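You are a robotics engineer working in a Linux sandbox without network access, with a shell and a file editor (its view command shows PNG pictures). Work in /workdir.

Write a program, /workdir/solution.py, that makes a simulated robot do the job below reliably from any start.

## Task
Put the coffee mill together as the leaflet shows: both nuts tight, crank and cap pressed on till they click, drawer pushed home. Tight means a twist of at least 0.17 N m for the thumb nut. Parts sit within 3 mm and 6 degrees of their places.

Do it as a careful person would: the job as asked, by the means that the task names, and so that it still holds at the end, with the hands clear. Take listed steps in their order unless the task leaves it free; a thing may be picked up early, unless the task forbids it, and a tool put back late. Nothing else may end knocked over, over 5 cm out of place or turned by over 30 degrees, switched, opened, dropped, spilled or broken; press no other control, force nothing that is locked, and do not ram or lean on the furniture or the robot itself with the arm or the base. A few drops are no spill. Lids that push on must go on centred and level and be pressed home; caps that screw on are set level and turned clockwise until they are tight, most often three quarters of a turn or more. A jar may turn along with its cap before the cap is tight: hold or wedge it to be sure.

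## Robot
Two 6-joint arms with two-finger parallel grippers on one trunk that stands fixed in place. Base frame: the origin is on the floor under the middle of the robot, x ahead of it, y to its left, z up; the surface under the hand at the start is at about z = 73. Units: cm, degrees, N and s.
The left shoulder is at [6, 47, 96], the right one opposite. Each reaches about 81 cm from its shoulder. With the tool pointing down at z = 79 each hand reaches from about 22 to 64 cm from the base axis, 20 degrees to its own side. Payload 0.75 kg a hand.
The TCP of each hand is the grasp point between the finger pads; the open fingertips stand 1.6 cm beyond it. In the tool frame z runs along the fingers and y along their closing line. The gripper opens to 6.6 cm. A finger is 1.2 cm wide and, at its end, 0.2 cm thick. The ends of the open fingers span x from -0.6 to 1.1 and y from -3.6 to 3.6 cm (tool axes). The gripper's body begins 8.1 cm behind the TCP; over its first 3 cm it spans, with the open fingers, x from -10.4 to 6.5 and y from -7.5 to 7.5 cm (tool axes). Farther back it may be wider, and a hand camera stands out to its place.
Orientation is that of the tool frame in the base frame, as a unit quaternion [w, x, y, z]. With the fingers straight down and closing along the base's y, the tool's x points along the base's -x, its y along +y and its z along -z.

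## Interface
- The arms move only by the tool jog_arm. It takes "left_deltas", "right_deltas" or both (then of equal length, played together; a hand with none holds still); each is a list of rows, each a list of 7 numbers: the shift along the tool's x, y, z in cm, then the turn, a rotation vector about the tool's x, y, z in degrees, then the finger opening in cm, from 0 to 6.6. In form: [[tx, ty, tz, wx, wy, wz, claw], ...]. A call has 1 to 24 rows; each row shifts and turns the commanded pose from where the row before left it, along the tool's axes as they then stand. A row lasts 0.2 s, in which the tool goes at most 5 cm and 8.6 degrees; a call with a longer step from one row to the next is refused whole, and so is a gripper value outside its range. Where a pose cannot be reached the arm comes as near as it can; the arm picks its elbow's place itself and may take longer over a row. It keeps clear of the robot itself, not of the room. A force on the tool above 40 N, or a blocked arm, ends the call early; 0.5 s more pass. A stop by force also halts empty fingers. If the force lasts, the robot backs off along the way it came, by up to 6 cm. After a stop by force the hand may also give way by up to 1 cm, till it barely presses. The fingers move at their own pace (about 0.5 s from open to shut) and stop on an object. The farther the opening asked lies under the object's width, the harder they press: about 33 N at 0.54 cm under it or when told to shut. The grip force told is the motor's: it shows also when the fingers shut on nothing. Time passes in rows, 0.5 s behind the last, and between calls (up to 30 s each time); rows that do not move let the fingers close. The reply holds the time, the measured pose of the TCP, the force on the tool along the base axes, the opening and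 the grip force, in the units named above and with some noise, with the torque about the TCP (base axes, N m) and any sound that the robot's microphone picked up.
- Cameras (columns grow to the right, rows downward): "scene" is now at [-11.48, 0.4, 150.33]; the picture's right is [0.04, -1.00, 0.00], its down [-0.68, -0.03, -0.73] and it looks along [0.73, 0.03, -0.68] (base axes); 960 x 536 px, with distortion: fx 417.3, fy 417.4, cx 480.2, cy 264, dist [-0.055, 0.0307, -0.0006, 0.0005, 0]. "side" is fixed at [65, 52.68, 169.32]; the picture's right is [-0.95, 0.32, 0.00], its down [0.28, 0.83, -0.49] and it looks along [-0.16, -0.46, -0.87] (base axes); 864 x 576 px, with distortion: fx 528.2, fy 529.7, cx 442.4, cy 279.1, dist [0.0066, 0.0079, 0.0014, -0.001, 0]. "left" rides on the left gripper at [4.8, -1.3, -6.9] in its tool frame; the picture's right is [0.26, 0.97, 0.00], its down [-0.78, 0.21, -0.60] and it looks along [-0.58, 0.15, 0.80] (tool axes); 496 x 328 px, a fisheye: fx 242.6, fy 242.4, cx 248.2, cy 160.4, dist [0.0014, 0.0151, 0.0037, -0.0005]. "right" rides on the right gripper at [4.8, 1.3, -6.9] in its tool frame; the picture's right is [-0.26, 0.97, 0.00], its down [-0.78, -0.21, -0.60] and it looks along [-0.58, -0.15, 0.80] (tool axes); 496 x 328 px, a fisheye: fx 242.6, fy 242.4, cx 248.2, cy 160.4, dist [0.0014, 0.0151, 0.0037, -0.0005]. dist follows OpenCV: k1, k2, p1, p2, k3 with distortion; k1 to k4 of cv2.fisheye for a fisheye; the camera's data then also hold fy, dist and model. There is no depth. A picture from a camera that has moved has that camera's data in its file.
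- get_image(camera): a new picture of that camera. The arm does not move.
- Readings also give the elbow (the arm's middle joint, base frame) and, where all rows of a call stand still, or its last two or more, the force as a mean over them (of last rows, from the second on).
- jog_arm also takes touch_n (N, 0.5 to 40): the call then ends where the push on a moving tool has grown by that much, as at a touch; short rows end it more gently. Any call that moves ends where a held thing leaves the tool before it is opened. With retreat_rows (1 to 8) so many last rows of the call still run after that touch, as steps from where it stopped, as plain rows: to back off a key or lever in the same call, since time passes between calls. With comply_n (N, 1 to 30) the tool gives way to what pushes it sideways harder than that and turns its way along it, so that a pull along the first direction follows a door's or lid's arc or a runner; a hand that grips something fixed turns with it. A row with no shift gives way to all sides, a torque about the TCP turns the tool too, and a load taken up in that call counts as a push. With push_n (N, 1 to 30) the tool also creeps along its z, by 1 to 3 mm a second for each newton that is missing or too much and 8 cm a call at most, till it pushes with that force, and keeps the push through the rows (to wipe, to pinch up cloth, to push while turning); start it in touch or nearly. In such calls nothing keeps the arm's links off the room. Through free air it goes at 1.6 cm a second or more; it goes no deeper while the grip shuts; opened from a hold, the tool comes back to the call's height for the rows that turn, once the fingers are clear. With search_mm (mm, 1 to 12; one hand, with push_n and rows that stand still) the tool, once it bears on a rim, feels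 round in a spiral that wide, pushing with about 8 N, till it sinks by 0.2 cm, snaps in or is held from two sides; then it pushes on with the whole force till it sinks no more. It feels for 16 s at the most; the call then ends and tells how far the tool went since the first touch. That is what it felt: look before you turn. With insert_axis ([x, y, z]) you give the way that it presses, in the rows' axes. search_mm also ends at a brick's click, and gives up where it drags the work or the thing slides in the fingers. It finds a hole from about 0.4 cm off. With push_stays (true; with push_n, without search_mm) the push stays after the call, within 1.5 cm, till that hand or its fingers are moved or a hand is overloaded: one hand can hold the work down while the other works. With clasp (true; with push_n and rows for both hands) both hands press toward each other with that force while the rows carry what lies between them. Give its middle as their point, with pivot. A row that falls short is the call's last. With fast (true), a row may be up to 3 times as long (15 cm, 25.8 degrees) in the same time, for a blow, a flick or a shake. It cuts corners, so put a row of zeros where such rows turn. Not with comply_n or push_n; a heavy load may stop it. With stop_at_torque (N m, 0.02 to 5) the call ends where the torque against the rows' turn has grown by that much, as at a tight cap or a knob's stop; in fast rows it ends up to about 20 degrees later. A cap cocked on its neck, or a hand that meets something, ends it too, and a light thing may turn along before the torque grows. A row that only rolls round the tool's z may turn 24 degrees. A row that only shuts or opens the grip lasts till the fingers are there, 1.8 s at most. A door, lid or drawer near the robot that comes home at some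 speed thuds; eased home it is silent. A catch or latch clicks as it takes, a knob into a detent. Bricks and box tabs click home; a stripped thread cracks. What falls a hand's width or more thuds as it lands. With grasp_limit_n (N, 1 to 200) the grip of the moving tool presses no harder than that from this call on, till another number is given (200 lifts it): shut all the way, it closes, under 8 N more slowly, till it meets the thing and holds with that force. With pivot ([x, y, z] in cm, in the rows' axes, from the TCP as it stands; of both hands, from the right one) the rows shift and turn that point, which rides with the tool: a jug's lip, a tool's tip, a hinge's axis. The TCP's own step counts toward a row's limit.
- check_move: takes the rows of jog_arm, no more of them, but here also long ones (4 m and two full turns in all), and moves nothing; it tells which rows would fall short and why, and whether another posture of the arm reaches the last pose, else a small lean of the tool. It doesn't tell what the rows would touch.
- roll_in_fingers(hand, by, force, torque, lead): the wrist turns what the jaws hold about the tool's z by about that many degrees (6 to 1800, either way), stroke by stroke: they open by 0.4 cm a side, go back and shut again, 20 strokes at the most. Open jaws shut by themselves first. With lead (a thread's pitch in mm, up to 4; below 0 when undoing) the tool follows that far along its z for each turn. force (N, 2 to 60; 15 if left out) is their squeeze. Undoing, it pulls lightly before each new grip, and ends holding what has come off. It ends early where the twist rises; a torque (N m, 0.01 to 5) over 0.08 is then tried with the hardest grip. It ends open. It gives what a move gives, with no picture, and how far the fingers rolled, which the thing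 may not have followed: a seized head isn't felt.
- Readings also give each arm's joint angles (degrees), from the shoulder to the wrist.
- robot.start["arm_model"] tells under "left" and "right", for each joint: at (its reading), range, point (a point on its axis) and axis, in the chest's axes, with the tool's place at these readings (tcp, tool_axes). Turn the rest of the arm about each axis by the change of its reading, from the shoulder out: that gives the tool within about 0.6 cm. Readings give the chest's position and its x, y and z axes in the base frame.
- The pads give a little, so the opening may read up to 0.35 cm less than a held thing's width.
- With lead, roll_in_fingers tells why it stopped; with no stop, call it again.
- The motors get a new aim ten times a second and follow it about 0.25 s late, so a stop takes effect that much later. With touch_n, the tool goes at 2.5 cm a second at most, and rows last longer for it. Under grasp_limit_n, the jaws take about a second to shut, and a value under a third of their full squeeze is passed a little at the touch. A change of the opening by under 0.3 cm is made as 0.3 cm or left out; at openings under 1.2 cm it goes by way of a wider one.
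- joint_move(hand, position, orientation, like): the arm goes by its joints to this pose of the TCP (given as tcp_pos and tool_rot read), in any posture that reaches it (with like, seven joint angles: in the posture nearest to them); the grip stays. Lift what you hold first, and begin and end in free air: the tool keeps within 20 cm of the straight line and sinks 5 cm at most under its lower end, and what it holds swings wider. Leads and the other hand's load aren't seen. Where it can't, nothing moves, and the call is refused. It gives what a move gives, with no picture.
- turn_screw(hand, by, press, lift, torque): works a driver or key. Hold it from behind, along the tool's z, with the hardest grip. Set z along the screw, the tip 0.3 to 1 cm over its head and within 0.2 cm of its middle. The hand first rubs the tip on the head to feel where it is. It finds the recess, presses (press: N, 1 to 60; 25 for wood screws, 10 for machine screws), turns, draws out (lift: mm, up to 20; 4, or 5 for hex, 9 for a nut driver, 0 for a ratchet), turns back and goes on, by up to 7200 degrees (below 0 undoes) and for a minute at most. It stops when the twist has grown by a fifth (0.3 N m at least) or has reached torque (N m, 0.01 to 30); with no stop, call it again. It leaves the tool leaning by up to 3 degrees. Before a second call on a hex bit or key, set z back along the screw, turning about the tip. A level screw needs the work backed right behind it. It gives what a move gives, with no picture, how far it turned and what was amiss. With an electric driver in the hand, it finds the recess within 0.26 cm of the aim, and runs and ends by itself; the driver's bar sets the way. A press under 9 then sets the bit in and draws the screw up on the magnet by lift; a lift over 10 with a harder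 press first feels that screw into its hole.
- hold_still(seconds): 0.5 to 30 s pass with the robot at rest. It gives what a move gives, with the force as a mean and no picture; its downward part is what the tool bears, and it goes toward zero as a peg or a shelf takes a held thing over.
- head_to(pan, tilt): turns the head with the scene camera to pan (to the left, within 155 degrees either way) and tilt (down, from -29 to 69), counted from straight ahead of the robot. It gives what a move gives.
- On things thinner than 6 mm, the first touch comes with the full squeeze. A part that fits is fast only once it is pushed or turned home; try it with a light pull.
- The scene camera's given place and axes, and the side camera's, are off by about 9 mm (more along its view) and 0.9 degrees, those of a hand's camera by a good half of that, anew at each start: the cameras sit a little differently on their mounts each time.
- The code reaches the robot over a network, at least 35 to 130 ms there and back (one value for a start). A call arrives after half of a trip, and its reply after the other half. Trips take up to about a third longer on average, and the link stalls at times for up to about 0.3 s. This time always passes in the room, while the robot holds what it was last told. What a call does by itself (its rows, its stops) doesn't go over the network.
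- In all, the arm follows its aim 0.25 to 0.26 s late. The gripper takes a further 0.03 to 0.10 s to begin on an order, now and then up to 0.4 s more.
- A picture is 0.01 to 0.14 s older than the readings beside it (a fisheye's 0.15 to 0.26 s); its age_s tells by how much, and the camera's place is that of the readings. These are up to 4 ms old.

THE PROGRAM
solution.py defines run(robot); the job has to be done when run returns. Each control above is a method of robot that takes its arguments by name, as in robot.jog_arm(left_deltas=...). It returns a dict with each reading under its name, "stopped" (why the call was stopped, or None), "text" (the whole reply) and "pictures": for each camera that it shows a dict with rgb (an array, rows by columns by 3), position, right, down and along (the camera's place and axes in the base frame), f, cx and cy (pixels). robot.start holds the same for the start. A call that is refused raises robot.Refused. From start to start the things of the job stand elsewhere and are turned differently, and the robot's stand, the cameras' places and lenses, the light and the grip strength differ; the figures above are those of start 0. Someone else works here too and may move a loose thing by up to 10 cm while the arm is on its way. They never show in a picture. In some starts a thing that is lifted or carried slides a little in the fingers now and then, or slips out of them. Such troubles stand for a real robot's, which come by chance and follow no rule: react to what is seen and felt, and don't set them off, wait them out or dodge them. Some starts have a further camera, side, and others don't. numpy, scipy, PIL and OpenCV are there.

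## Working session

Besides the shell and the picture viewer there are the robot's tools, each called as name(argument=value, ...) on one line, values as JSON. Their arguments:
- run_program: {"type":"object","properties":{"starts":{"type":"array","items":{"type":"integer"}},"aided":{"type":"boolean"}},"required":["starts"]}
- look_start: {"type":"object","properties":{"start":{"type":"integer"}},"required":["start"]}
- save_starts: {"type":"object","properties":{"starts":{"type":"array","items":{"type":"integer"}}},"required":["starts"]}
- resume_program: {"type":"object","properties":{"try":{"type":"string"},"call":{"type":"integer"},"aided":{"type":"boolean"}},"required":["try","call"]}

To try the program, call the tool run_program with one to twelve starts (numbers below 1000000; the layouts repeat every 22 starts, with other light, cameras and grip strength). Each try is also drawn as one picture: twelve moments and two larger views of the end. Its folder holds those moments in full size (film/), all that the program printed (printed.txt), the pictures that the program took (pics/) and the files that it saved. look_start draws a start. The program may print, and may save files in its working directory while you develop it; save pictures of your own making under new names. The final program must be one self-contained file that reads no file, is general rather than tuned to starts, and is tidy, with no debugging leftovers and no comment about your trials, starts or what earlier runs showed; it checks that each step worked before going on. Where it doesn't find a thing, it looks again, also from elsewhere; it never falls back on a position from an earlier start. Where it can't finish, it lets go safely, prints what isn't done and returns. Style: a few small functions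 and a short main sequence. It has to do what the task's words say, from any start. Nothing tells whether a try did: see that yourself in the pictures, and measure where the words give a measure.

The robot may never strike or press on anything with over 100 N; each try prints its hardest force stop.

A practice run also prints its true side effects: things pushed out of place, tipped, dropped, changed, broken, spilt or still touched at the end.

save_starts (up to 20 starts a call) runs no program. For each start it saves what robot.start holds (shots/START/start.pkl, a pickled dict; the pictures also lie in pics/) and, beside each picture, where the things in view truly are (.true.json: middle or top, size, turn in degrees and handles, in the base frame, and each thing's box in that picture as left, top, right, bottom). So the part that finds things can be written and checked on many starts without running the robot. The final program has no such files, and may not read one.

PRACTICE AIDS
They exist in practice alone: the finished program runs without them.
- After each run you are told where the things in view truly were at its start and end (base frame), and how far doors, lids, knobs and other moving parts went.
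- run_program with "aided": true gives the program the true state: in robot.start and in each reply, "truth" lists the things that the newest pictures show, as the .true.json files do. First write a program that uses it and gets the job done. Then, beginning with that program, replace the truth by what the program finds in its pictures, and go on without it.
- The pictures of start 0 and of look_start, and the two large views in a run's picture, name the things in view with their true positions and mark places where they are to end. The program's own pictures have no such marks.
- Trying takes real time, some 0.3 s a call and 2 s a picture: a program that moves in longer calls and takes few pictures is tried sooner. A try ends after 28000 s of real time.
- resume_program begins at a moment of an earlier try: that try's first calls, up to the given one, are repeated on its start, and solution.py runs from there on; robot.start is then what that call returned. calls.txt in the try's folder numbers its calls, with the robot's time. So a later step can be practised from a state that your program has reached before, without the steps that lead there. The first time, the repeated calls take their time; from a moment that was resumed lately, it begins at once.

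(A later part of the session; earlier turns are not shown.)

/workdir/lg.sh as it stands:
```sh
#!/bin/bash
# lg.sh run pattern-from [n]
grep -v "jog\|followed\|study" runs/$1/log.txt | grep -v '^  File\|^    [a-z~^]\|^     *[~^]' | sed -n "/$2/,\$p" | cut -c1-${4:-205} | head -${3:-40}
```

run_program(starts=[66,74,75,76,78,80,82,83,84,85,70,79], aided=true)

```text
start 66: the program ran to its end; ended at 2560 s after 1476 calls; force stops 0; side effects: none; picture: runs/041_start66/film.png
truly, at the start (base frame, cm): burr spindle middle [65.2, 10.2, 79.5], turned -70.0 degrees; burr ring middle [40.7, -2.2, 74.9], turned 144.0 degrees; bean hopper middle [59.3, -12.5, 77.2], turned -173.0 degrees; hopper lid middle [41.8, -26.8, 75.4], turned -149.0 degrees; setting collar middle [50.7, -37.4, 73.6], turned -27.0 degrees; grounds drawer middle [44.7, 13.8, 76.4], turned -93.0 degrees; thumb nut middle [48.7, -13.7, 75.3], turned -56.0 degrees; thumb nut middle [52.2, -25.7, 75.3], turned 2.0 degrees; mill crank middle [58.4, 36.0, 74.8], turned 25.0 degrees; spindle cap middle [63.4, -35.6, 73.9], turned 179.0 degrees; mill box middle [55.5, 0.5, 79.1], turned -90.0 degrees; coffee mill board middle [54.5, 0.5, 73.7], turned -90.0 degrees
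truly, at the end (base frame, cm): burr spindle middle [55.4, 0.3, 87.1], turned -87.0 degrees; bean hopper middle [55.4, 0.4, 84.8], turned 131.0 degrees; hopper lid middle [55.4, 0.3, 87.7], turned 121.0 degrees; setting collar middle [55.4, 0.3, 89.2], turned -102.0 degrees; grounds drawer middle [52.6, 0.6, 77.4], turned -93.0 degrees; thumb nut middle [51.2, 5.0, 83.3], turned -167.0 degrees; thumb nut middle [59.5, -4.3, 83.3], turned 60.0 degrees; mill crank middle [55.2, -3.5, 91.5], turned -94.0 degrees; spindle cap middle [55.4, 0.2, 92.0], turned -34.0 degrees
done

start 74: the program ran to its end; ended at 2386 s after 1424 calls; force stops 0; side effects: none; picture: runs/041_start74/film.png
truly, at the start (base frame, cm): burr spindle middle [60.3, 25.4, 79.5], turned 105.0 degrees; burr ring middle [40.5, 19.9, 74.8], turned -160.0 degrees; bean hopper middle [54.0, -10.3, 77.2], turned 179.0 degrees; hopper lid middle [67.4, -17.0, 75.3], turned -158.0 degrees; setting collar middle [53.7, -26.8, 75.1], turned -89.0 degrees; grounds drawer middle [42.3, 0.3, 76.4], turned -10.0 degrees; thumb nut middle [40.4, -14.8, 74.0], turned 87.0 degrees; thumb nut middle [52.3, -37.9, 73.8], turned 120.0 degrees; mill crank middle [51.3, 37.7, 75.6], turned 89.0 degrees; spindle cap middle [43.7, -26.5, 75.4], turned -40.0 degrees; mill box middle [55.5, 0.5, 79.1], turned -90.0 degrees; coffee mill board middle [54.5, 0.5, 73.7], turned -90.0 degrees
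truly, at the end (base frame, cm): burr spindle middle [55.6, 0.3, 87.1], turned 105.0 degrees; burr ring middle [55.6, 0.4, 83.6], turned -70.0 degrees; bean hopper middle [55.6, 0.4, 84.8], turned 133.0 degrees; hopper lid middle [55.6, 0.3, 87.7], turned 174.0 degrees; setting collar middle [55.6, 0.2, 89.2], turned -30.0 degrees; grounds drawer middle [52.8, 0.5, 77.4], turned -91.0 degrees; thumb nut middle [51.3, 4.9, 83.3], turned -110.0 degrees; thumb nut middle [59.9, -4.1, 83.3], turned -86.0 degrees; mill crank middle [55.5, -3.6, 91.5], turned -91.0 degrees; spindle cap middle [55.6, 0.1, 92.2], turned 28.0 degrees
Setback: the right arm was stopped in row 4 (right hand): the held thing left the tool.
done

start 75: the program ran to its end; ended at 2499 s after 1455 calls; force stops 0; side effects: none; picture: runs/041_start75/film.png
truly, at the start (base frame, cm): burr spindle middle [65.5, 24.0, 79.5], turned 1.0 degrees; burr ring middle [51.4, 6.1, 75.3], turned -105.0 degrees; bean hopper middle [54.5, -19.5, 77.2], turned 0.0 degrees; hopper lid middle [42.0, -24.4, 75.4], turned -27.0 degrees; setting collar middle [42.7, -37.8, 75.1], turned -78.0 degrees; grounds drawer middle [42.1, 18.6, 76.4], turned 167.0 degrees; thumb nut middle [42.3, -6.9, 75.3], turned -63.0 degrees; thumb nut middle [64.0, -35.4, 75.3], turned -116.0 degrees; mill crank middle [54.6, 27.8, 75.4], turned -59.0 degrees; spindle cap middle [63.9, -27.9, 75.4], turned 104.0 degrees; mill box middle [55.5, -4.5, 79.1], turned -90.0 degrees; coffee mill board middle [54.5, -4.5, 73.7], turned -90.0 degrees
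truly, at the end (base frame, cm): burr spindle middle [55.9, -4.6, 87.1], turned -3.0 degrees; burr ring middle [55.9, -4.6, 83.6], turned -81.0 degrees; bean hopper middle [55.9, -4.5, 84.8], turned -44.0 degrees; hopper lid middle [55.9, -4.6, 87.7], turned 88.0 degrees; setting collar middle [55.9, -4.6, 89.2], turned 1.0 degrees; grounds drawer middle [53.1, -4.7, 77.4], turned -88.0 degrees; thumb nut middle [51.3, -0.3, 83.3], turned -77.0 degrees; thumb nut middle [60.4, -8.9, 83.3], turned -140.0 degrees; mill crank middle [55.9, -8.4, 91.5], turned -90.0 degrees; spindle cap middle [55.9, -4.7, 92.0], turned 142.0 degrees
done

start 76: the program ran to its end; ended at 2505 s after 1432 calls; force stops 0; side effects: none; picture: runs/041_start76/film.png
truly, at the start (base frame, cm): burr spindle middle [58.2, 34.5, 79.5], turned -148.0 degrees; burr ring middle [43.9, 29.2, 75.3], turned -117.0 degrees; bean hopper middle [40.8, -19.5, 77.1], turned -17.0 degrees; hopper lid middle [58.7, -33.6, 75.4], turned -87.0 degrees; setting collar middle [50.2, -36.1, 74.5], turned 87.0 degrees; grounds drawer middle [41.1, 1.8, 76.4], turned 102.0 degrees; thumb nut middle [43.2, -8.8, 75.3], turned -93.0 degrees; thumb nut middle [68.5, -18.9, 74.0], turned -39.0 degrees; mill crank middle [55.5, 21.0, 75.6], turned -102.0 degrees; spindle cap middle [42.4, -27.5, 75.4], turned -179.0 degrees; mill box middle [55.5, 0.5, 79.1], turned -90.0 degrees; coffee mill board middle [54.5, 0.5, 73.7], turned -90.0 degrees
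truly, at the end (base frame, cm): burr spindle middle [55.9, 0.4, 87.1], turned -156.0 degrees; burr ring middle [55.9, 0.5, 83.6], turned -105.0 degrees; bean hopper middle [55.9, 0.5, 84.8], turned -45.0 degrees; hopper lid middle [55.9, 0.4, 87.7], turned -133.0 degrees; setting collar middle [55.9, 0.4, 89.2], turned -150.0 degrees; grounds drawer middle [53.1, 0.5, 77.4], turned -90.0 degrees; thumb nut middle [60.3, -3.9, 83.3], turned -57.0 degrees; thumb nut middle [51.5, 5.0, 83.3], turned -62.0 degrees; mill crank middle [55.8, -3.4, 91.5], turned -92.0 degrees; spindle cap middle [55.9, 0.3, 92.0], turned -97.0 degrees
done

start 78: the program ran to its end; ended at 2509 s after 1495 calls; force stops 0; side effects: none; picture: runs/041_start78/film.png
truly, at the start (base frame, cm): burr spindle middle [55.3, 21.0, 79.5], turned 111.0 degrees; burr ring middle [50.0, 22.0, 75.3], turned -90.0 degrees; bean hopper middle [50.8, -18.2, 77.2], turned -1.0 degrees; hopper lid middle [66.8, -14.7, 75.4], turned 157.0 degrees; setting collar middle [42.3, -28.6, 75.1], turned -3.0 degrees; grounds drawer middle [40.1, 17.2, 76.1], turned -158.0 degrees; thumb nut middle [62.1, -21.8, 75.3], turned 125.0 degrees; thumb nut middle [43.5, 3.7, 75.3], turned -90.0 degrees; mill crank middle [53.6, 29.4, 75.6], turned -121.0 degrees; spindle cap middle [42.4, -11.9, 75.4], turned -7.0 degrees; mill box middle [55.5, 0.5, 79.1], turned -90.0 degrees; coffee mill board middle [54.5, 0.5, 73.7], turned -90.0 degrees
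truly, at the end (base frame, cm): burr spindle middle [55.7, 0.0, 87.1], turned 54.0 degrees; burr ring middle [55.6, 0.1, 83.6], turned -27.0 degrees; bean hopper middle [55.7, 0.1, 84.8], turned -46.0 degrees; hopper lid middle [55.7, 0.0, 87.7], turned 127.0 degrees; setting collar middle [55.7, 0.0, 89.2], turned -65.0 degrees; grounds drawer middle [52.9, 0.2, 77.4], turned -91.0 degrees; thumb nut middle [59.9, -4.4, 83.3], turned 162.0 degrees; thumb nut middle [51.3, 4.6, 83.3], turned 147.0 degrees; mill crank middle [55.5, -3.8, 91.5], turned -92.0 degrees; spindle cap middle [55.6, -0.1, 92.0], turned -93.0 degrees
done

start 80: the program ran to its end; ended at 2670 s after 1637 calls; force stops 0; side effects: none; picture: runs/041_start80/film.png
truly, at the start (base frame, cm): burr spindle middle [60.8, 33.2, 79.5], turned 7.0 degrees; burr ring middle [45.1, 6.2, 75.3], turned -93.0 degrees; bean hopper middle [60.8, -12.4, 77.2], turned -8.0 degrees; hopper lid middle [53.7, -35.6, 74.9], turned 113.0 degrees; setting collar middle [60.6, -28.1, 75.1], turned -136.0 degrees; grounds drawer middle [40.2, 23.4, 76.1], turned -15.0 degrees; thumb nut middle [42.9, -5.9, 75.3], turned 49.0 degrees; thumb nut middle [65.5, -34.1, 75.3], turned 91.0 degrees; mill crank middle [52.6, 29.3, 75.6], turned -64.0 degrees; spindle cap middle [46.8, -11.1, 75.4], turned 76.0 degrees; mill box middle [55.5, 0.5, 79.1], turned -90.0 degrees; coffee mill board middle [54.5, 0.5, 73.7], turned -90.0 degrees
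truly, at the end (base frame, cm): burr spindle middle [54.8, -0.5, 87.1], turned -5.0 degrees; burr ring middle [54.7, -0.4, 83.6], turned -180.0 degrees; bean hopper middle [54.7, -0.5, 84.8], turned -55.0 degrees; hopper lid middle [54.8, -0.5, 87.7], turned -105.0 degrees; setting collar middle [54.7, -0.6, 89.2], turned -43.0 degrees; grounds drawer middle [52.0, 0.1, 77.4], turned -100.0 degrees; thumb nut middle [58.3, -5.5, 83.3], turned 57.0 degrees; thumb nut middle [51.1, 4.7, 83.3], turned 16.0 degrees; mill crank middle [54.1, -4.3, 91.5], turned -100.0 degrees; spindle cap middle [54.7, -0.7, 92.1], turned 9.0 degrees
Setback: the thumb nut is not on its stud.
Setback: the thumb nut is not on its stud.
done

start 82: the program ran to its end; ended at 2480 s after 1421 calls; force stops 0; side effects: none; picture: runs/041_start82/film.png
truly, at the start (base frame, cm): burr spindle middle [59.9, 25.1, 79.5], turned 52.0 degrees; burr ring middle [42.8, 4.1, 75.3], turned -105.0 degrees; bean hopper middle [53.8, -10.9, 77.2], turned -1.0 degrees; hopper lid middle [50.2, -24.9, 75.4], turned 94.0 degrees; setting collar middle [60.6, -21.6, 75.1], turned 48.0 degrees; grounds drawer middle [46.5, 20.0, 76.4], turned -28.0 degrees; thumb nut middle [40.3, -3.5, 74.0], turned -45.0 degrees; thumb nut middle [42.8, -16.8, 75.3], turned -169.0 degrees; mill crank middle [54.4, 30.7, 75.6], turned -28.0 degrees; spindle cap middle [56.7, -34.4, 75.4], turned 116.0 degrees; mill box middle [55.5, 0.5, 79.1], turned -90.0 degrees; coffee mill board middle [54.5, 0.5, 73.7], turned -90.0 degrees
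truly, at the end (base frame, cm): burr spindle middle [55.1, -0.1, 87.1], turned -15.0 degrees; burr ring middle [55.0, 0.0, 83.6], turned 179.0 degrees; bean hopper middle [55.0, 0.0, 84.8], turned -54.0 degrees; hopper lid middle [55.1, -0.1, 87.7], turned 154.0 degrees; setting collar middle [55.1, -0.1, 89.2], turned -6.0 degrees; grounds drawer middle [52.3, 0.4, 77.4], turned -99.0 degrees; thumb nut middle [51.4, 5.0, 83.3], turned 142.0 degrees; thumb nut middle [58.7, -5.0, 83.3], turned -116.0 degrees; mill crank middle [54.2, -3.9, 91.5], turned -103.0 degrees; spindle cap middle [55.0, -0.3, 92.0], turned 171.0 degrees
Setback: the mill crank does not sit in its place.
done

start 83: the program ran to its end; ended at 2665 s after 1554 calls; force stops 0; side effects: none; picture: runs/041_start83/film.png
truly, at the start (base frame, cm): burr spindle middle [62.9, 21.1, 79.5], turned -159.0 degrees; burr ring middle [44.2, 30.4, 75.3], turned -161.0 degrees; bean hopper middle [43.3, -13.4, 77.2], turned -1.0 degrees; hopper lid middle [67.1, -11.8, 75.4], turned 75.0 degrees; setting collar middle [56.4, -32.1, 75.1], turned -72.0 degrees; grounds drawer middle [46.6, 17.5, 76.4], turned -108.0 degrees; thumb nut middle [45.8, -2.9, 75.3], turned -101.0 degrees; thumb nut middle [45.8, 7.6, 75.3], turned 8.0 degrees; mill crank middle [58.3, 30.1, 75.6], turned -67.0 degrees; spindle cap middle [43.4, -32.9, 75.4], turned 90.0 degrees; mill box middle [55.5, 0.5, 79.1], turned -90.0 degrees; coffee mill board middle [54.5, 0.5, 73.7], turned -90.0 degrees
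truly, at the end (base frame, cm): burr spindle middle [55.9, 0.3, 87.1], turned 111.0 degrees; burr ring middle [56.0, 0.4, 83.6], turned -150.0 degrees; bean hopper middle [55.9, 0.4, 84.8], turned -44.0 degrees; hopper lid middle [56.0, 0.3, 87.7], turned 50.0 degrees; setting collar middle [55.9, 0.3, 89.2], turned -120.0 degrees; grounds drawer middle [53.2, 0.3, 77.4], turned -89.0 degrees; thumb nut middle [60.4, -3.9, 83.3], turned -72.0 degrees; thumb nut middle [51.5, 4.8, 83.3], turned -128.0 degrees; mill crank middle [56.0, -3.6, 91.5], turned -89.0 degrees; spindle cap middle [55.9, 0.1, 92.0], turned -149.0 degrees
done

start 84: the program ran to its end; ended at 2637 s after 1589 calls; force stops 0; side effects: none; picture: runs/041_start84/film.png
truly, at the start (base frame, cm): burr spindle middle [63.9, 9.8, 79.5], turned -162.0 degrees; burr ring middle [49.8, 24.3, 75.3], turned 72.0 degrees; bean hopper middle [54.5, -14.5, 77.2], turned 0.0 degrees; hopper lid middle [59.8, -25.0, 75.4], turned 72.0 degrees; setting collar middle [41.6, -22.6, 75.1], turned 44.0 degrees; grounds drawer middle [51.3, 13.4, 76.4], turned -90.0 degrees; thumb nut middle [44.3, -11.0, 75.3], turned -87.0 degrees; thumb nut middle [42.6, 0.2, 75.3], turned -81.0 degrees; mill crank middle [57.9, 39.6, 74.1], turned 62.0 degrees; spindle cap middle [66.6, -30.0, 75.4], turned 74.0 degrees; mill box middle [55.5, 0.5, 79.1], turned -90.0 degrees; coffee mill board middle [54.5, 0.5, 73.7], turned -90.0 degrees
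truly, at the end (base frame, cm): burr spindle middle [55.4, -0.2, 87.1], turned -176.0 degrees; burr ring middle [55.3, -0.1, 83.6], turned 69.0 degrees; bean hopper middle [55.4, -0.1, 84.8], turned -49.0 degrees; hopper lid middle [55.4, -0.2, 87.7], turned 26.0 degrees; setting collar middle [55.4, -0.2, 89.2], turned 112.0 degrees; grounds drawer middle [52.6, 0.1, 77.4], turned -94.0 degrees; thumb nut middle [59.5, -4.7, 83.3], turned -51.0 degrees; thumb nut middle [51.2, 4.6, 83.3], turned -116.0 degrees; mill crank middle [55.1, -4.1, 91.5], turned -94.0 degrees; spindle cap middle [55.4, -0.4, 92.1], turned 38.0 degrees
Setback: the bean hopper would not go on.
done

start 85: the program ran to its end; ended at 2703 s after 1555 calls; force stops 0; side effects: none; picture: runs/041_start85/film.png
truly, at the start (base frame, cm): burr spindle middle [65.1, 10.6, 79.5], turned -49.0 degrees; burr ring middle [47.0, 35.0, 75.3], turned -28.0 degrees; bean hopper middle [54.5, -14.5, 77.2], turned 0.0 degrees; hopper lid middle [61.1, -34.3, 75.4], turned -123.0 degrees; setting collar middle [41.9, -17.3, 75.1], turned -93.0 degrees; grounds drawer middle [46.8, 24.3, 76.4], turned 67.0 degrees; thumb nut middle [45.9, -3.2, 75.3], turned -175.0 degrees; thumb nut middle [69.2, -17.7, 74.2], turned -91.0 degrees; mill crank middle [54.5, 37.2, 74.9], turned -71.0 degrees; spindle cap middle [63.1, -8.6, 75.4], turned 65.0 degrees; mill box middle [55.5, 0.5, 79.1], turned -90.0 degrees; coffee mill board middle [54.5, 0.5, 73.7], turned -90.0 degrees
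truly, at the end (base frame, cm): burr spindle middle [55.5, 0.2, 87.1], turned -68.0 degrees; burr ring middle [55.4, 0.2, 83.6], turned -14.0 degrees; bean hopper middle [55.5, 0.2, 84.8], turned -48.0 degrees; hopper lid middle [55.5, 0.2, 87.7], turned -88.0 degrees; setting collar middle [55.5, 0.2, 89.2], turned 175.0 degrees; grounds drawer middle [52.8, 0.5, 77.4], turned -93.0 degrees; thumb nut middle [51.3, 4.9, 83.3], turned 161.0 degrees; thumb nut middle [59.7, -4.3, 83.3], turned -57.0 degrees; mill crank middle [55.2, -3.6, 91.5], turned -94.0 degrees; spindle cap middle [55.5, 0.1, 92.0], turned 26.0 degrees
Setback: the hopper lid slipped out of the fingers.
done

start 70: the program ran to its end; ended at 2285 s after 1441 calls; force stops 0; side effects: none; picture: runs/041_start70/film.png
truly, at the start (base frame, cm): burr spindle middle [63.1, 30.9, 79.5], turned -25.0 degrees; burr ring middle [52.4, 17.1, 75.3], turned 165.0 degrees; bean hopper middle [54.5, -14.5, 77.2], turned 0.0 degrees; hopper lid middle [65.4, -22.4, 75.4], turned 101.0 degrees; setting collar middle [53.6, -29.9, 75.1], turned -69.0 degrees; grounds drawer middle [40.2, 12.3, 76.2], turned 136.0 degrees; thumb nut middle [43.9, -8.5, 75.3], turned -16.0 degrees; thumb nut middle [42.8, -22.9, 75.3], turned 58.0 degrees; mill crank middle [53.8, 26.0, 75.6], turned 140.0 degrees; spindle cap middle [43.8, -4.3, 75.4], turned -162.0 degrees; mill box middle [55.5, 0.5, 79.1], turned -90.0 degrees; coffee mill board middle [54.5, 0.5, 73.7], turned -90.0 degrees
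truly, at the end (base frame, cm): burr spindle middle [54.6, -0.2, 87.1], turned -39.0 degrees; burr ring middle [54.5, -0.1, 83.6], turned 135.0 degrees; bean hopper middle [54.6, -0.1, 84.8], turned -49.0 degrees; hopper lid middle [54.6, -0.2, 87.7], turned 141.0 degrees; setting collar middle [54.6, -0.3, 89.2], turned -130.0 degrees; grounds drawer middle [51.8, 0.0, 77.4], turned -95.0 degrees; thumb nut middle [58.6, -4.9, 83.3], turned 15.0 degrees; thumb nut middle [50.6, 4.6, 83.3], turned -65.0 degrees; mill crank middle [54.2, -4.1, 91.5], turned -95.0 degrees; spindle cap middle [54.6, -0.4, 92.0], turned -139.0 degrees
done

start 79: the program ran to its end; ended at 3070 s after 1677 calls; force stops 0; side effects: none; picture: runs/041_start79/film.png
truly, at the start (base frame, cm): burr spindle middle [62.4, 28.6, 79.5], turned -67.0 degrees; burr ring middle [50.0, 17.0, 75.3], turned -90.0 degrees; bean hopper middle [64.0, -35.2, 77.2], turned -144.0 degrees; hopper lid middle [51.2, -31.7, 75.4], turned -178.0 degrees; setting collar middle [40.7, -7.9, 74.5], turned -140.0 degrees; grounds drawer middle [50.1, -19.1, 76.4], turned 49.0 degrees; thumb nut middle [47.8, -40.5, 74.0], turned -111.0 degrees; thumb nut middle [42.1, -1.9, 75.3], turned 48.0 degrees; mill crank middle [62.9, 14.7, 75.6], turned 92.0 degrees; spindle cap middle [64.8, -6.9, 75.4], turned -26.0 degrees; mill box middle [55.5, -4.5, 79.1], turned -90.0 degrees; coffee mill board middle [54.5, -4.5, 73.7], turned -90.0 degrees
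truly, at the end (base frame, cm): burr spindle middle [55.6, -3.8, 87.1], turned -56.0 degrees; burr ring middle [55.6, -3.8, 83.6], turned 176.0 degrees; bean hopper middle [55.6, -3.7, 84.8], turned -45.0 degrees; hopper lid middle [55.6, -3.8, 87.7], turned 99.0 degrees; setting collar middle [55.6, -3.9, 89.2], turned 69.0 degrees; grounds drawer middle [50.0, -19.1, 76.4], turned 49.0 degrees; thumb nut middle [51.3, 0.8, 83.3], turned -34.0 degrees; thumb nut middle [60.0, -8.1, 83.3], turned 92.0 degrees; mill crank middle [55.6, -7.7, 91.4], turned -90.0 degrees; spindle cap middle [64.8, -6.8, 75.4], turned -26.0 degrees; mill box middle [55.7, -3.7, 79.1], turned -91.0 degrees; coffee mill board middle [54.5, -4.4, 73.7], turned -90.0 degrees; coffee mill leaflet middle [81.0, 18.9, 86.3], turned -96.0 degrees
Setback: the mill crank does not sit in its place.
Setback: no way to take the spindle cap.
Setback: no way to take the spindle cap.
Setback: no way to take the spindle cap.
Setback: no way to take the spindle cap.
Setback: no way to take the spindle cap.
Setback: no way to take the spindle cap.
Setback: no way to take the spindle cap.
Setback: no way to take the spindle cap.
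Setback: no way to take the spindle cap.
Setback: no way to take the spindle cap.
step 8  line 1906, in persist
    raise Trouble("too many setbacks")
<run_path>.Trouble: too many setbacks
```

```bash
cd /workdir; ./lg.sh 041_start79 "CHECKPOINT 8 " 30 200; grep -c shove runs/041_*/log.txt; grep "found" runs/041_start79/log.txt | head -12 | cut -c1-170
```

```text
1269 2139  163 CHECKPOINT 8 call 1269
1269 2139  163 > assemble 
1269 2139  163 > locate 
1272 2142  164   overview mill [ 0.15 -0.62 -4.34] sup 0.67 board [55.84 -4.79 74.52] true [ 0.1 -0.5 -5. ]
1281 2153  166   identify spindle cap True sup 0.77 like 0.67 [65.25 -7.29 74.53] tilt 0.5@159 yaw 1.2 true [ 9.3 -1.   0.9] tilt 0 yaw -26.0 err [ 0.06 -0.08  0.01]
1281 2153  166 > fetch 
1281 2153  166 > shove 6
1296 2166  167   eased False 10 [0.15 7.41 0.02] left [-0.25  5.62  0.12 -0.02  0.17  0.74]
1298 2168  167 > locate 
1302 2171  167   overview mill [ 0.26 -0.08 -1.08] sup 0.67 board [55.84 -4.78 74.52] true [ 0.2  0.  -1. ]
1309 2179  169   identify spindle cap True sup 0.75 like 0.62 [65.26 -7.33 74.54] tilt 1.1@123 yaw 152.8 true [ 9.1 -2.1  0.9] tilt 0 yaw -26.0 err [ 0.08 -0.04  0.02]
1309 2180  170 TROUBLE in fetch no way to take the spindle cap
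1309 2180  170 TROUBLE in assemble no way to take the spindle cap
1309 2180  170 > recover 
1313 2182  170 > assemble 
1313 2182  170 > locate 
1315 2184  170   overview mill [ 0.24 -0.08 -0.96] sup 0.67 board [55.85 -4.78 74.52] true [ 0.2  0.  -1. ]
1325 2195  172   identify spindle cap True sup 0.77 like 0.65 [65.22 -7.27 74.53] tilt 0.6@50 yaw 152.8 true [ 9.1 -2.1  0.9] tilt 0 yaw -26.0 err [ 0.06 -0.01  0.01]
1325 2195  172 > fetch 
1325 2195  173 > shove 6
1341 2208  173   eased False 9 [0.09 7.46 0.11] left [-0.36  6.13  0.05  0.24 -0.21  0.91]
1343 2210  173 > locate 
1347 2213  173   overview mill [ 0.26 -0.05 -0.92] sup 0.66 board [55.84 -4.78 74.52] true [ 0.2  0.  -1. ]
1352 2220  176   identify spindle cap True sup 0.75 like 0.49 [65.27 -7.31 74.53] tilt 0.6@34 yaw -102.7 true [ 9.1 -2.1  0.9] tilt 0 yaw -26.0 err [ 0.1  -0.08  0.01]
1352 2220  176 TROUBLE in fetch no way to take the spindle cap
1352 2220  176 TROUBLE in assemble no way to take the spindle cap
1352 2220  176 > recover 
1356 2223  176 > assemble 
1356 2223  176 > locate 
1358 2225  177   overview mill [ 0.24 -0.05 -0.97] sup 0.67 board [55.85 -4.78 74.52] true [ 0.2  0.  -1. ]
runs/041_start66/log.txt:0
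runs/041_start70/log.txt:0
runs/041_start74/log.txt:0
runs/041_start75/log.txt:0
runs/041_start76/log.txt:0
runs/041_start78/log.txt:0
runs/041_start79/log.txt:10
runs/041_start80/log.txt:0
runs/041_start82/log.txt:0
runs/041_start83/log.txt:0
runs/041_start84/log.txt:0
runs/041_start85/log.txt:0
  85  377   67   found burr spindle [ 6.92 33.2   4.98] true [ 6.9 33.1  5. ] tilt 0 yaw -67.0 err [-0.05  0.14 -0.02]
  85  377   67   found burr ring [-5.52 21.59  0.79] true [-5.5 21.5  0.8] tilt 0 yaw -90.0 err [-0.07  0.1  -0.02]
  85  377   67   found bean hopper [  8.65 -30.86   2.69] true [  8.5 -30.7   2.7] tilt 0 yaw -144.0 err [ 0.21 -0.12 -0.01]
  85  377   67   found thumb nut [ -7.62 -36.13  -0.49] true [ -7.7 -36.   -0.5] tilt 41 yaw -111.0 err [ 0.15 -0.12  0.01]
  85  377   67   found thumb nut [-13.44   2.47   0.77] true [-13.4   2.6   0.8] tilt 0 yaw 48.0 err [-0.05 -0.13 -0.03]
  85  377   67   found hopper lid [ -4.25 -27.37   0.86] true [ -4.3 -27.2   0.9] tilt 0 yaw -178.0 err [ 0.1  -0.15 -0.04]
  85  377   67   found setting collar [-14.83  -3.48   0.08] true [-14.8  -3.4   0. ] tilt 46 yaw -140.0 err [-0.03 -0.09  0.08]
  85  377   67   found mill crank [ 7.38 19.17  1.21] true [ 7.4 19.2  1.1] tilt 85 yaw 92.0 err [-0.07  0.01  0.11]
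  85  377   67   found spindle cap [ 9.38 -2.47  0.9 ] true [ 9.3 -2.4  0.9] tilt 0 yaw -26.0 err [ 0.08 -0.03 -0.  ]
  85  377   67   found grounds drawer [ -5.49 -14.67   1.95] true [ -5.4 -14.6   1.9] tilt 0 yaw 49.0 err [-0.07 -0.06  0.05]
1178 2059  156   found mill crank [-0.16 -4.38 17.7 ] true [ 0.7 -3.9 17.1] tilt 2 yaw -85.0 err [-0.75  0.18  0.6 ]
1178 2059  156   found spindle cap [ 9.33 -2.45  0.9 ] true [ 9.3 -1.   0.9] tilt 0 yaw -26.0 err [-0.02 -0.09  0.  ]
```

View /workdir/runs/041_start79/film.png

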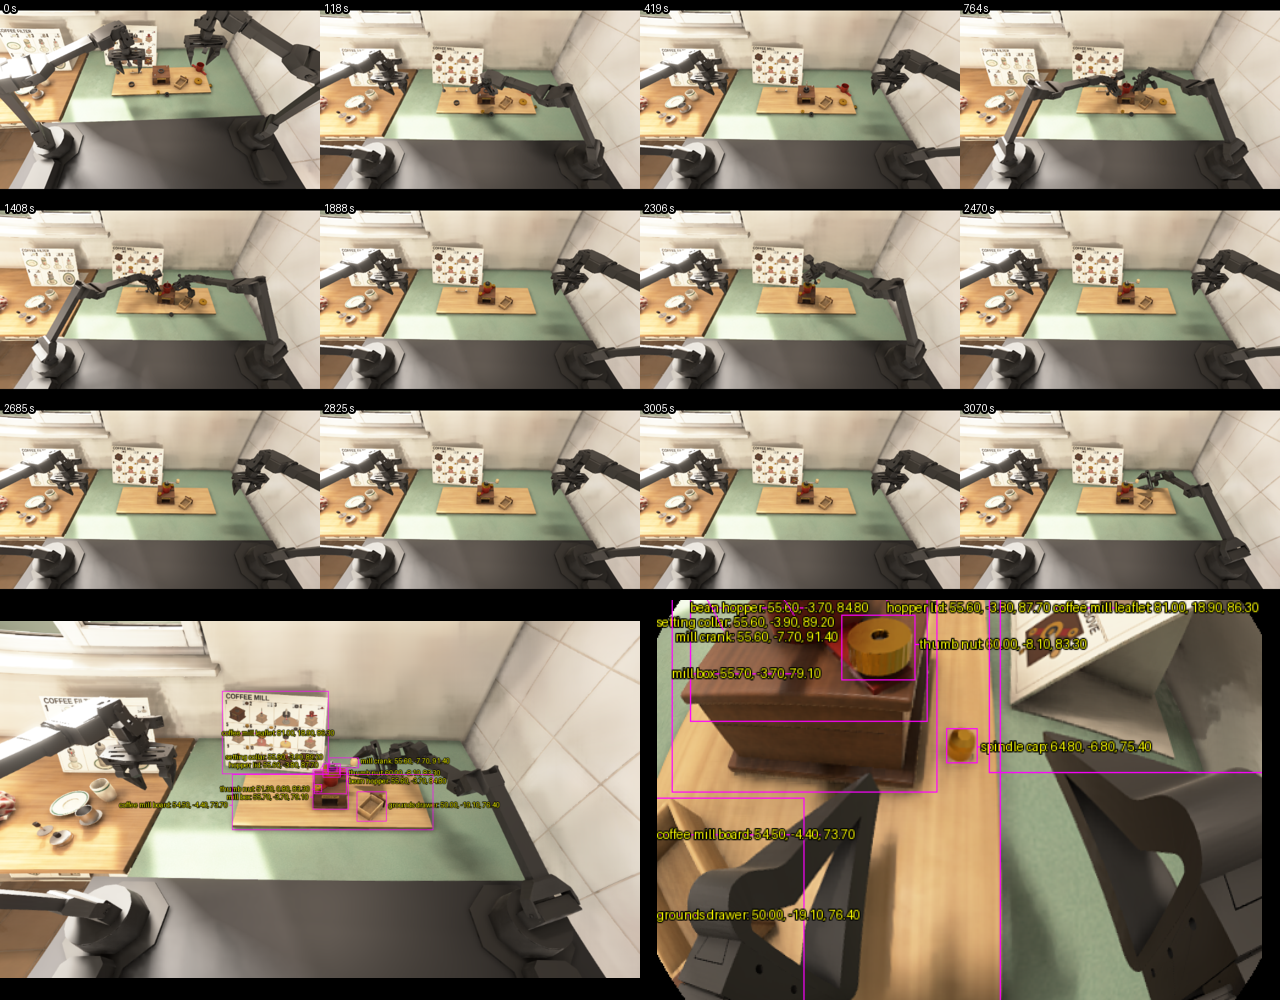

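```bash
cd /workdir; grep -A22 "> shove" runs/041_start79/log.txt | head -50 | cut -c1-190; grep "CHECKPOINT" runs/041_start79/log.txt
```

```text
1281 2153  166 > shove 6
1282 2156  166    jog r 2 claw 6.0  pos [63.91, -14.19, 84.18] F [-13.1, -4.3, 2.5] M [0.07, -0.11, -0.2] gap 5.97 0.1 
1283 2157  166    jog r 7 claw 6.0  pos [62.99, -14.47, 97.16] F [15.5, 4.6, -1.7] M [-0.11, 0.12, 0.19] gap 5.97 0.1 
1283 2157  166    followed right q [ 20.  38.  67.  56.  41. 129.] miss [-0.09  0.23 -0.4  -0.19  0.36  0.31] [ 0.06 -0.03 -0.02]
1284 2157  166    jog r 10 claw 6.0  pos [53.4, -14.88, 97.82] F [11.7, 5.1, -2.6] M [-0.03, -0.13, -0.16] gap 5.97 0.1 
1284 2157  166    followed right q [20. 29. 80. 57. 57. 76.] miss [-0.04 -0.12  0.35  0.29 -0.15 -0.15] [-0.05 -0.03 -0.04]
1285 2158  167    jog r 8 claw 6.0  pos [54.87, -14.45, 81.82] F [-9.1, -3.2, 3.7] M [-0.06, 0.02, 0.08] gap 5.97 0.1 
1285 2158  167    followed right q [20. 50. 72. 57. 56. 75.] miss [ 0.09 -0.16  0.13 -0.05  0.03  0.26] [-0.08  0.06  0.09]
1286 2158  167    jog r 7 claw 6.0  pos [54.65, -13.28, 77.91] F [-9.2, -4.1, 4.7] M [-0.02, 0.15, 0.2] gap 5.97 0.0 
1286 2158  167    followed right q [21. 55. 70. 59. 54. 72.] miss [-0.16  0.15 -0.33 -0.13  0.4   0.12] [ 0.06 -0.09  0.02]
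1287 2159  167    jog r 1 claw 6.0  pos [54.59, -12.7, 77.92] F [-9.4, -4.8, 2.7] M [0.02, 0.13, 0.15] gap 5.97 0.2 
1288 2159  167    jog r 1 claw 6.0  pos [54.83, -12.33, 77.86] F [-10.8, -4.7, 3.2] M [0.05, -0.14, -0.26] gap 5.97 0.0 
1289 2160  167    jog r 1 claw 6.0  pos [55.15, -12.34, 77.86] F [-2.5, -4.1, 3.4] M [-0.06, 0.09, 0.09] gap 5.97 0.1 
1290 2161  167    jog r 1 claw 6.0  pos [55.21, -12.31, 77.84] F [-8.1, -6.6, 3.6] M [-0.06, -0.01, 0.08] gap 5.97 0.0 
1291 2161  167    jog r 1 claw 6.0  pos [55.32, -12.29, 77.87] F [3.3, -4.2, 2.2] M [-0.06, 0.06, 0.05] gap 5.97 0.0 
1292 2162  167    jog r 1 claw 6.0  pos [55.21, -12.27, 77.86] F [-1.6, -6.4, 2.4] M [0.0, -0.12, -0.38] gap 5.94 0.1 
1293 2163  167    jog r 1 claw 6.0  pos [55.09, -12.28, 77.85] F [-12.7, -11.7, 3.5] M [0.01, -0.13, -0.48] gap 5.94 0.0 
1294 2164  167    jog r 1 claw 6.0  pos [54.99, -11.88, 77.94] F [-10.6, -12.0, 4.1] M [-0.05, -0.15, -0.42] gap 5.97 0.0 
1295 2165  167    jog r 1 claw 6.0  pos [55.03, -11.64, 77.84] F [-10.4, -12.1, 3.3] M [-0.07, -0.04, -0.36] gap 5.97 0.1 
1296 2166  167    jog r 1 claw 6.0  pos [55.03, -11.48, 77.81] F [-0.4, -8.2, 2.4] M [0.05, 0.07, -0.12] gap 5.97 0.0 
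1296 2166  167   eased False 10 [0.15 7.41 0.02] left [-0.25  5.62  0.12 -0.02  0.17  0.74]
1297 2167  167    jog r 2 claw 6.0  pos [54.96, -11.54, 77.74] F [4.5, 0.9, -2.3] M [-0.1, 0.0, 0.08] gap 5.97 0.0 
1298 2168  167    jog r 8 claw 6.0  pos [54.93, -14.5, 79.58] F [11.9, 5.2, -6.0] M [0.0, -0.08, -0.21] gap 5.97 0.0 
--
1325 2195  173 > shove 6
1326 2196  173    jog r 2 claw 6.0  pos [62.82, -14.6, 85.52] F [-9.3, -5.2, 1.6] M [0.04, -0.12, -0.08] gap 5.97 0.1 
1327 2197  173    jog r 9 claw 6.0  pos [59.72, -15.87, 105.57] F [10.7, 4.7, -0.3] M [0.05, -0.06, -0.07] gap 5.97 0.1 
1327 2197  173    followed right q [  26.   22.   78.   28.   30. -164.] miss [-0.14 -0.09  0.62 -0.21 -0.11  0.14] [-0.06 -0.24 -0.38]
1328 2198  173    jog r 24 claw 6.0  pos [56.4, -15.87, 103.62] F [10.9, 5.5, 0.2] M [-0.1, -0.06, 0.03] gap 5.97 0.1 
1329 2199  173    jog r 24 claw 6.0  pos [52.82, -15.32, 103.59] F [12.1, 4.7, -0.4] M [-0.02, -0.08, -0.02] gap 5.97 0.1 
1330 2200  173    jog r 10 claw 6.0  pos [51.53, -15.17, 104.09] F [6.1, 2.0, -3.4] M [0.02, -0.14, -0.2] gap 5.97 0.0 
1330 2200  173    followed right q [20. 20. 83. 57. 56. 76.] miss [ 0.1   0.06 -0.32 -0.23  0.05  0.25] [0.03 0.08 0.1 ]
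1331 2201  173    jog r 11 claw 6.0  pos [54.79, -14.0, 81.74] F [-9.9, -4.0, 3.0] M [0.05, 0.15, 0.14] gap 5.97 0.1 
1331 2201  173    followed right q [20. 50. 71. 57. 56. 76.] miss [ 0.13  0.1  -0.58 -0.29  0.2   0.35] [0.09 0.16 0.17]
1332 2201  173    jog r 8 claw 6.0  pos [54.81, -12.79, 77.82] F [-8.0, -4.1, 3.5] M [-0.08, 0.08, 0.19] gap 5.97 0.0 
1332 2201  173    followed right q [22. 55. 69. 59. 54. 74.] miss [-0.12 -0.05  0.04  0.27  0.24 -0.42] [ 0.01 -0.04  0.11]
1333 2202  173    jog r 1 claw 6.0  pos [54.75, -12.26, 77.91] F [-9.5, -3.9, 3.8] M [-0.05, 0.05, 0.12] gap 5.97 0.1 
1334 2202  173    jog r 1 claw 6.0  pos [54.87, -11.8, 77.93] F [-9.5, -4.1, 3.5] M [0.06, 0.07, 0.03] gap 5.97 0.0 
1335 2202  173    jog r 1 claw 6.0  pos [55.02, -11.54, 77.88] F [-10.6, -6.4, 4.1] M [0.08, 0.09, -0.02] gap 5.97 0.0 
1336 2203  173    jog r 1 claw 6.0  pos [55.31, -11.52, 77.92] F [-11.2, -7.2, 4.0] M [0.06, -0.01, -0.17] gap 5.97 0.1 
1337 2204  173    jog r 1 claw 6.0  pos [55.42, -11.51, 77.87] F [4.0, -2.5, 0.8] M [-0.05, 0.13, 0.17] gap 5.97 0.1 
1338 2205  173    jog r 1 claw 6.0  pos [55.35, -11.48, 77.87] F [0.6, -5.3, 2.3] M [-0.06, -0.01, -0.06] gap 5.97 0.0 
1339 2206  173    jog r 1 claw 6.0  pos [55.28, -11.48, 77.87] F [-1.4, -7.8, 2.2] M [0.03, 0.03, -0.11] gap 5.97 0.2 
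1340 2207  173    jog r 1 claw 6.0  pos [55.23, -11.46, 77.88] F [-7.6, -11.0, 3.2] M [-0.15, -0.2, -0.31] gap 5.97 0.1 
1341 2208  173    jog r 1 claw 6.0  pos [55.25, -11.45, 77.87] F [-2.7, -9.8, 3.1] M [-0.09, 0.08, 0.1] gap 5.97 0.0 
1341 2208  173   eased False 9 [0.09 7.46 0.11] left [-0.36  6.13  0.05  0.24 -0.21  0.91]
1342 2209  173    jog r 2 claw 6.0  pos [55.27, -11.48, 77.83] F [3.7, 1.5, -1.1] M [-0.12, -0.13, -0.07] gap 5.97 0.0 
--
1365 2232  179 > shove 6
1366 2232  179    jog r 2 claw 6.0  pos [59.91, -14.34, 81.19] F [-8.0, -2.5, 2.7] M [0.07, 0.09, 0.06] gap 5.97 0.0 
  85  377   67 CHECKPOINT 0 call 85
 146  437   71 CHECKPOINT 1 call 146
 229  501   77 CHECKPOINT 2 call 229
 323  582   84 CHECKPOINT 3 call 323
 548 1208   95 CHECKPOINT 4 call 548
 813 1722  108 CHECKPOINT 5 call 813
 904 1787  115 CHECKPOINT 6 call 904
 985 1854  124 CHECKPOINT 7 call 985
1269 2139  163 CHECKPOINT 8 call 1269
```

```bash
cd /workdir; ./lg.sh 041_start79 "CHECKPOINT 7 " 90 190 | grep -v found | tail -n +14 | head -60; ./lg.sh 041_start82 "CHECKPOINT 7 " 45 190 | grep -A30 "> insert"
```

```text
1036 1897  129   overview mill [ 0.15 -0.63 -4.58] sup 0.68 board [55.85 -4.79 74.52] true [ 0.1 -0.6 -5. ]
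1041 1904  131   identify mill crank True sup 0.61 like 0.43 [27.71 -0.25 74.12] tilt 87.2@-60 yaw 30.4 true [-24.7   3.3  -0.4] tilt 85 yaw 31.0 err [0.05 0.21 0.1 ]
1041 1907  133 > pick right mill crank tilt 45 az 120 v depth 0.45
1051 1913  133   eased True 4 [-0.1  -0.02 -1.04] left [ 0.04  0.05 -0.03  0.18 -0.02 -0.13]
1052 1913  133 > lift 
1054 1915  133 > set_down 
1063 1921  134   eased False 6 [-0.1  -0.04 -1.52] left [ 0.01 -0.03 -0.39 -0.37  0.21  0.03]
1063 1921  134 > let_go 
1066 1923  134 > locate 
1069 1926  134   overview mill [ 0.15 -0.63 -4.54] sup 0.69 board [55.84 -4.78 74.52] true [ 0.1 -0.6 -5. ]
1077 1937  136   identify mill crank True sup 0.59 like 0.49 [34.69  1.92 73.08] tilt 1.2@145 yaw -149.7 true [-25.    3.1   0.1] tilt 0 yaw -149.0 err [-0.01  0.08  0.06]
1077 1937  136 > pick left mill crank tilt 54 az -104 v depth 0.45
1089 1944  137   eased True 3 [ 0.04 -0.08 -0.94] left [-0.01  0.06 -0.08 -0.11 -0.09 -0.01]
1090 1944  137 > lift 
1092 1947  137 > insert 
1096 1954  137 > pass_gate 2.22
1101 1958  138   measure mill crank off [-0.33  0.08  3.54  0.03  1.08  0.96] sup 0.52 box 0.59 lean [0.07 0.35] mill [ 0.12 -0.6  -4.76] true [-0.2 -3.7 20.5] tilt 2 yaw -93.0 err [-0.    0
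1103 1959  138   eased True 2 [ 0.33 -0.08 -0.97] left [ 0.05 -0.03 -0.03 -0.44 -0.71 -0.33]
1105 1962  139   measure mill crank off [-0.11  0.07  2.57  0.69  0.99  0.41] sup 0.53 box 0.60 lean [-0.16  0.07] mill [ 0.14 -0.62 -4.83] true [ 0.  -3.7 19.6] tilt 1 yaw -94.0 err [-0.05 
1113 1967  139   eased True 8 [ 0.11 -0.07 -0.85] left [ 0.11 -0.    0.18 -0.12 -0.22  0.01]
1115 1972  140   measure mill crank off [ 0.11 -0.18  1.5  -7.96 -3.71  0.57] sup 0.51 box 0.61 lean [ 0.04 -0.11] mill [ 0.09 -0.58 -4.54] true [ 0.  -3.6 18.9] tilt 8 yaw -93.0 err [-0.02 
1117 1975  141   measure mill crank off [ 0.03 -0.09  1.47 -7.72 -3.97  1.63] sup 0.55 box 0.60 lean [-0.04 -0.13] mill [ 0.09 -0.59 -4.53] true [ 0.  -3.5 18.9] tilt 8 yaw -93.0 err [-0.02 
1120 1980  141   eased False 3 [-0.03  0.09 -1.57] left [-0.1   0.03 -1.48  1.37  0.77 -0.87]
1122 1984  142   measure mill crank off [ 0.07 -0.05  1.35 -6.65 -3.58  2.19] sup 0.52 box 0.60 lean [-0.26  0.11] mill [ 0.09 -0.58 -4.63] true [ 0.1 -3.5 18.7] tilt 8 yaw -92.0 err [-0.02 
1126 1988  142   eased False 4 [-0.07  0.05 -1.45] left [-0.08  0.01 -1.43  2.12  1.62 -0.75]
1128 1991  143   measure mill crank off [ 0.06  0.01  1.26 -5.61 -3.46  0.45] sup 0.48 box 0.62 lean [-0.4  -0.05] mill [ 0.11 -0.61 -4.71] true [-0.  -3.4 18.7] tilt 8 yaw -92.0 err [-0.03 
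1128 1991  143 > let_go 
1133 2000  143   sits mill crank False [1.29 0.02] sup 0.34 375 true [ 0.2 -3.4 18.6] tilt 7 yaw -92.0 err [-0.17 -0.22  0.01]
1133 2000  143 TROUBLE in assemble the mill crank does not sit in its place
1133 2000  143 > recover 
1140 2008  143 > assemble 
1140 2008  143 > locate 
1142 2010  144   overview mill [ 0.15 -0.63 -4.53] sup 0.69 board [55.85 -4.79 74.52] true [ 0.1 -0.6 -5. ]
1150 2020  146   identify mill crank False sup 0.29 like 0.13 [55.97 -5.48 91.19] tilt 5.0@82 yaw -95.4 true [ 0.7 -3.9 17.1] tilt 2 yaw -85.0 err [-0.77  0.27  1.51]
1154 2025  147   overview mill [ 0.16 -0.63 -4.56] sup 0.66 board [55.84 -4.79 74.52] true [ 0.1 -0.6 -5. ]
1154 2027  147 > survey 
1178 2044  148   overview mill [ 0.15 -0.63 -4.57] sup 0.67 board [55.84 -4.79 74.52] true [ 0.1 -0.6 -5. ]
1185 2068  158   identify mill crank True sup 0.45 like 0.15 [56.24 -5.49 89.74] tilt 9.9@158 yaw -89.0 true [ 0.7 -3.9 17.1] tilt 2 yaw -85.0 err [-0.34  0.24 -0.03]
1185 2069  158   sits mill crank False [-0.08  0.28] sup 0.59 304 true [ 0.7 -3.9 17.1] tilt 2 yaw -85.0 err [-0.    0.11 -0.23]
1185 2069  158 > fetch 
1185 2069  158 > pick right mill crank tilt 49 az 90 ^ depth 0.45
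1199 2077  159   eased True 4 [ 0.11 -0.32 -1.09] left [ 0.07  0.03  0.08  0.07 -0.18 -0.32]
1200 2078  159 > lift 
1203 2082  159 > insert 
1204 2083  159 > pass_gate 2.22
1209 2090  160   measure mill crank off [-0.04  0.19  3.5  -0.23  0.2   0.  ] sup 0.60 box 0.71 lean [ 0.6 -0.1] mill [ 0.09 -0.69 -4.44] true [-0.1 -3.7 20.5] tilt 3 yaw -94.0 err [0.03 0.0
1212 2091  160   eased True 3 [ 0.04 -0.19 -0.93] left [-0.03 -0.06 -0.04 -0.04  0.02 -0.05]
1214 2093  160   measure mill crank off [-0.03  0.07  2.58 -0.58 -0.14 -0.15] sup 0.58 box 0.74 lean [0.62 0.1 ] mill [ 0.1  -0.69 -4.42] true [ 0.  -3.8 19.6] tilt 3 yaw -94.0 err [-0.06  0
1218 2096  160   eased True 4 [ 0.03 -0.07 -0.86] left [ 0.02 -0.01 -0.01 -0.   -0.14  0.  ]
1220 2098  161   measure mill crank off [-0.11 -0.    1.73  0.02  0.26  0.2 ] sup 0.58 box 0.76 lean [0.71 0.63] mill [ 0.11 -0.7  -4.41] true [ 0.  -3.9 18.7] tilt 2 yaw -94.0 err [-0.01  0
1222 2100  161   measure mill crank off [ 0.01 -0.15  1.74 -0.02  0.16  0.14] sup 0.58 box 0.77 lean [0.69 0.63] mill [ 0.12 -0.69 -4.4 ] true [ 0.  -3.9 18.7] tilt 2 yaw -94.0 err [-0.    0
1230 2110  162   eased False 8 [-0.01  0.15 -1.84] left [ 0.03 -0.16 -0.32 -0.48 -0.27  0.33]
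1232 2112  162   measure mill crank off [-0.02  0.12  0.2   3.13  1.22 -0.27] sup 0.54 box 0.81 lean [1.32 0.59] mill [ 0.13 -0.64 -4.55] true [ 0.  -3.6 17.2] tilt 1 yaw -94.0 err [-0.03 -0
1232 2112  162 > let_go 
1237 2117  163   sits mill crank True [0.15 0.06] sup 0.55 317 true [ 0.  -3.8 17.1] tilt 1 yaw -95.0 err [-0.03  0.04  0.05]
1237 2117  163 > press_home 
1245 2124  163   top [ 0.11  0.    0.15  3.19 -1.97  1.24] sup 0.57 true [ 0.  -3.8 17.1] tilt 1 yaw -95.0 err [ 0.11 -0.04 -0.16]
1248 2125  163   eased True 3 [ 0.07 -0.11 -1.07] left [ 0.11  0.07  0.24  0.45 -0.59 -0.04]
1254 2128  163   eased False 5 [ 0.02  0.02 -1.18] left [-0.14 -0.2  -0.75 -0.66  0.71  0.12]
1267 2138  163   pressed 1 13 right tilt 35 az 35 [1.5, 1.1, 20.5]
1134 1923  139 > insert 
1138 1928  140 > pass_gate 2.22
1143 1934  140   measure mill crank off [ 0.17 -0.04  3.57  1.44 -0.31  1.12] sup 0.50 box 0.48 lean [-0.25 -0.16] mill [-0.49 -0.48 -8.57] true [ 0.3 -3.7 20.4] tilt 2 yaw -96.0 err [-0.07 
1147 1936  140   eased True 4 [-0.17  0.04 -1.  ] left [ 0.01 -0.03  0.21 -0.31 -0.32 -0.04]
1149 1938  141   measure mill crank off [-0.02 -0.02  2.43  0.86  0.07  0.63] sup 0.47 box 0.49 lean [-0.22 -0.17] mill [-0.53 -0.45 -8.47] true [ 0.1 -3.6 19.2] tilt 1 yaw -97.0 err [-0.07 
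1153 1941  141   eased True 4 [ 0.02  0.02 -0.71] left [-0.01 -0.03 -0.02  0.08  0.12 -0.14]
1155 1946  143   measure mill crank off [ 0.03 -0.11  1.62 -0.14  0.11  0.16] sup 0.47 box 0.49 lean [-0.34 -0.23] mill [-0.53 -0.44 -8.44] true [-0.  -3.7 18.6] tilt 0 yaw -97.0 err [ 0.03 
1157 1949  143   measure mill crank off [-0.03  0.03  1.56  0.09  0.11  0.95] sup 0.48 box 0.49 lean [-0.45 -0.26] mill [-0.54 -0.46 -8.45] true [-0.  -3.6 18.5] tilt 0 yaw -97.0 err [ 0.06 
1162 1954  144   eased False 5 [ 0.03 -0.03 -1.66] left [-0.12  0.05 -0.86  0.37  0.3   0.24]
1164 1958  146   measure mill crank off [ 0.1  -0.1   0.79 -4.3  -2.72  1.23] sup 0.49 box 0.53 lean [-0.21 -0.02] mill [-0.52 -0.5  -8.03] true [ 0.2 -3.7 18. ] tilt 4 yaw -97.0 err [-0.1  
1164 1958  146 > let_go 
1169 1966  146   sits mill crank False [0.24 0.11] sup 0.25 402 true [-0.3 -4.  17.1] tilt 2 yaw -103.0 err [0.14 0.14 0.19]
1169 1966  146 TROUBLE in assemble the mill crank does not sit in its place
1169 1966  146 > recover 
1176 1970  146 > assemble 
1176 1970  146 > locate 
1178 1972  147   overview mill [-0.39 -0.52 -8.83] sup 0.70 board [55.77  0.14 74.53] true [-0.5 -0.5 -9. ]
1185 1981  149   identify mill crank True sup 0.56 like 0.25 [55.24 -0.38 90.04] tilt 2.6@-119 yaw -103.7 true [-0.3 -4.  17.1] tilt 2 yaw -103.0 err [-0.17  0.16 -0.16]
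```

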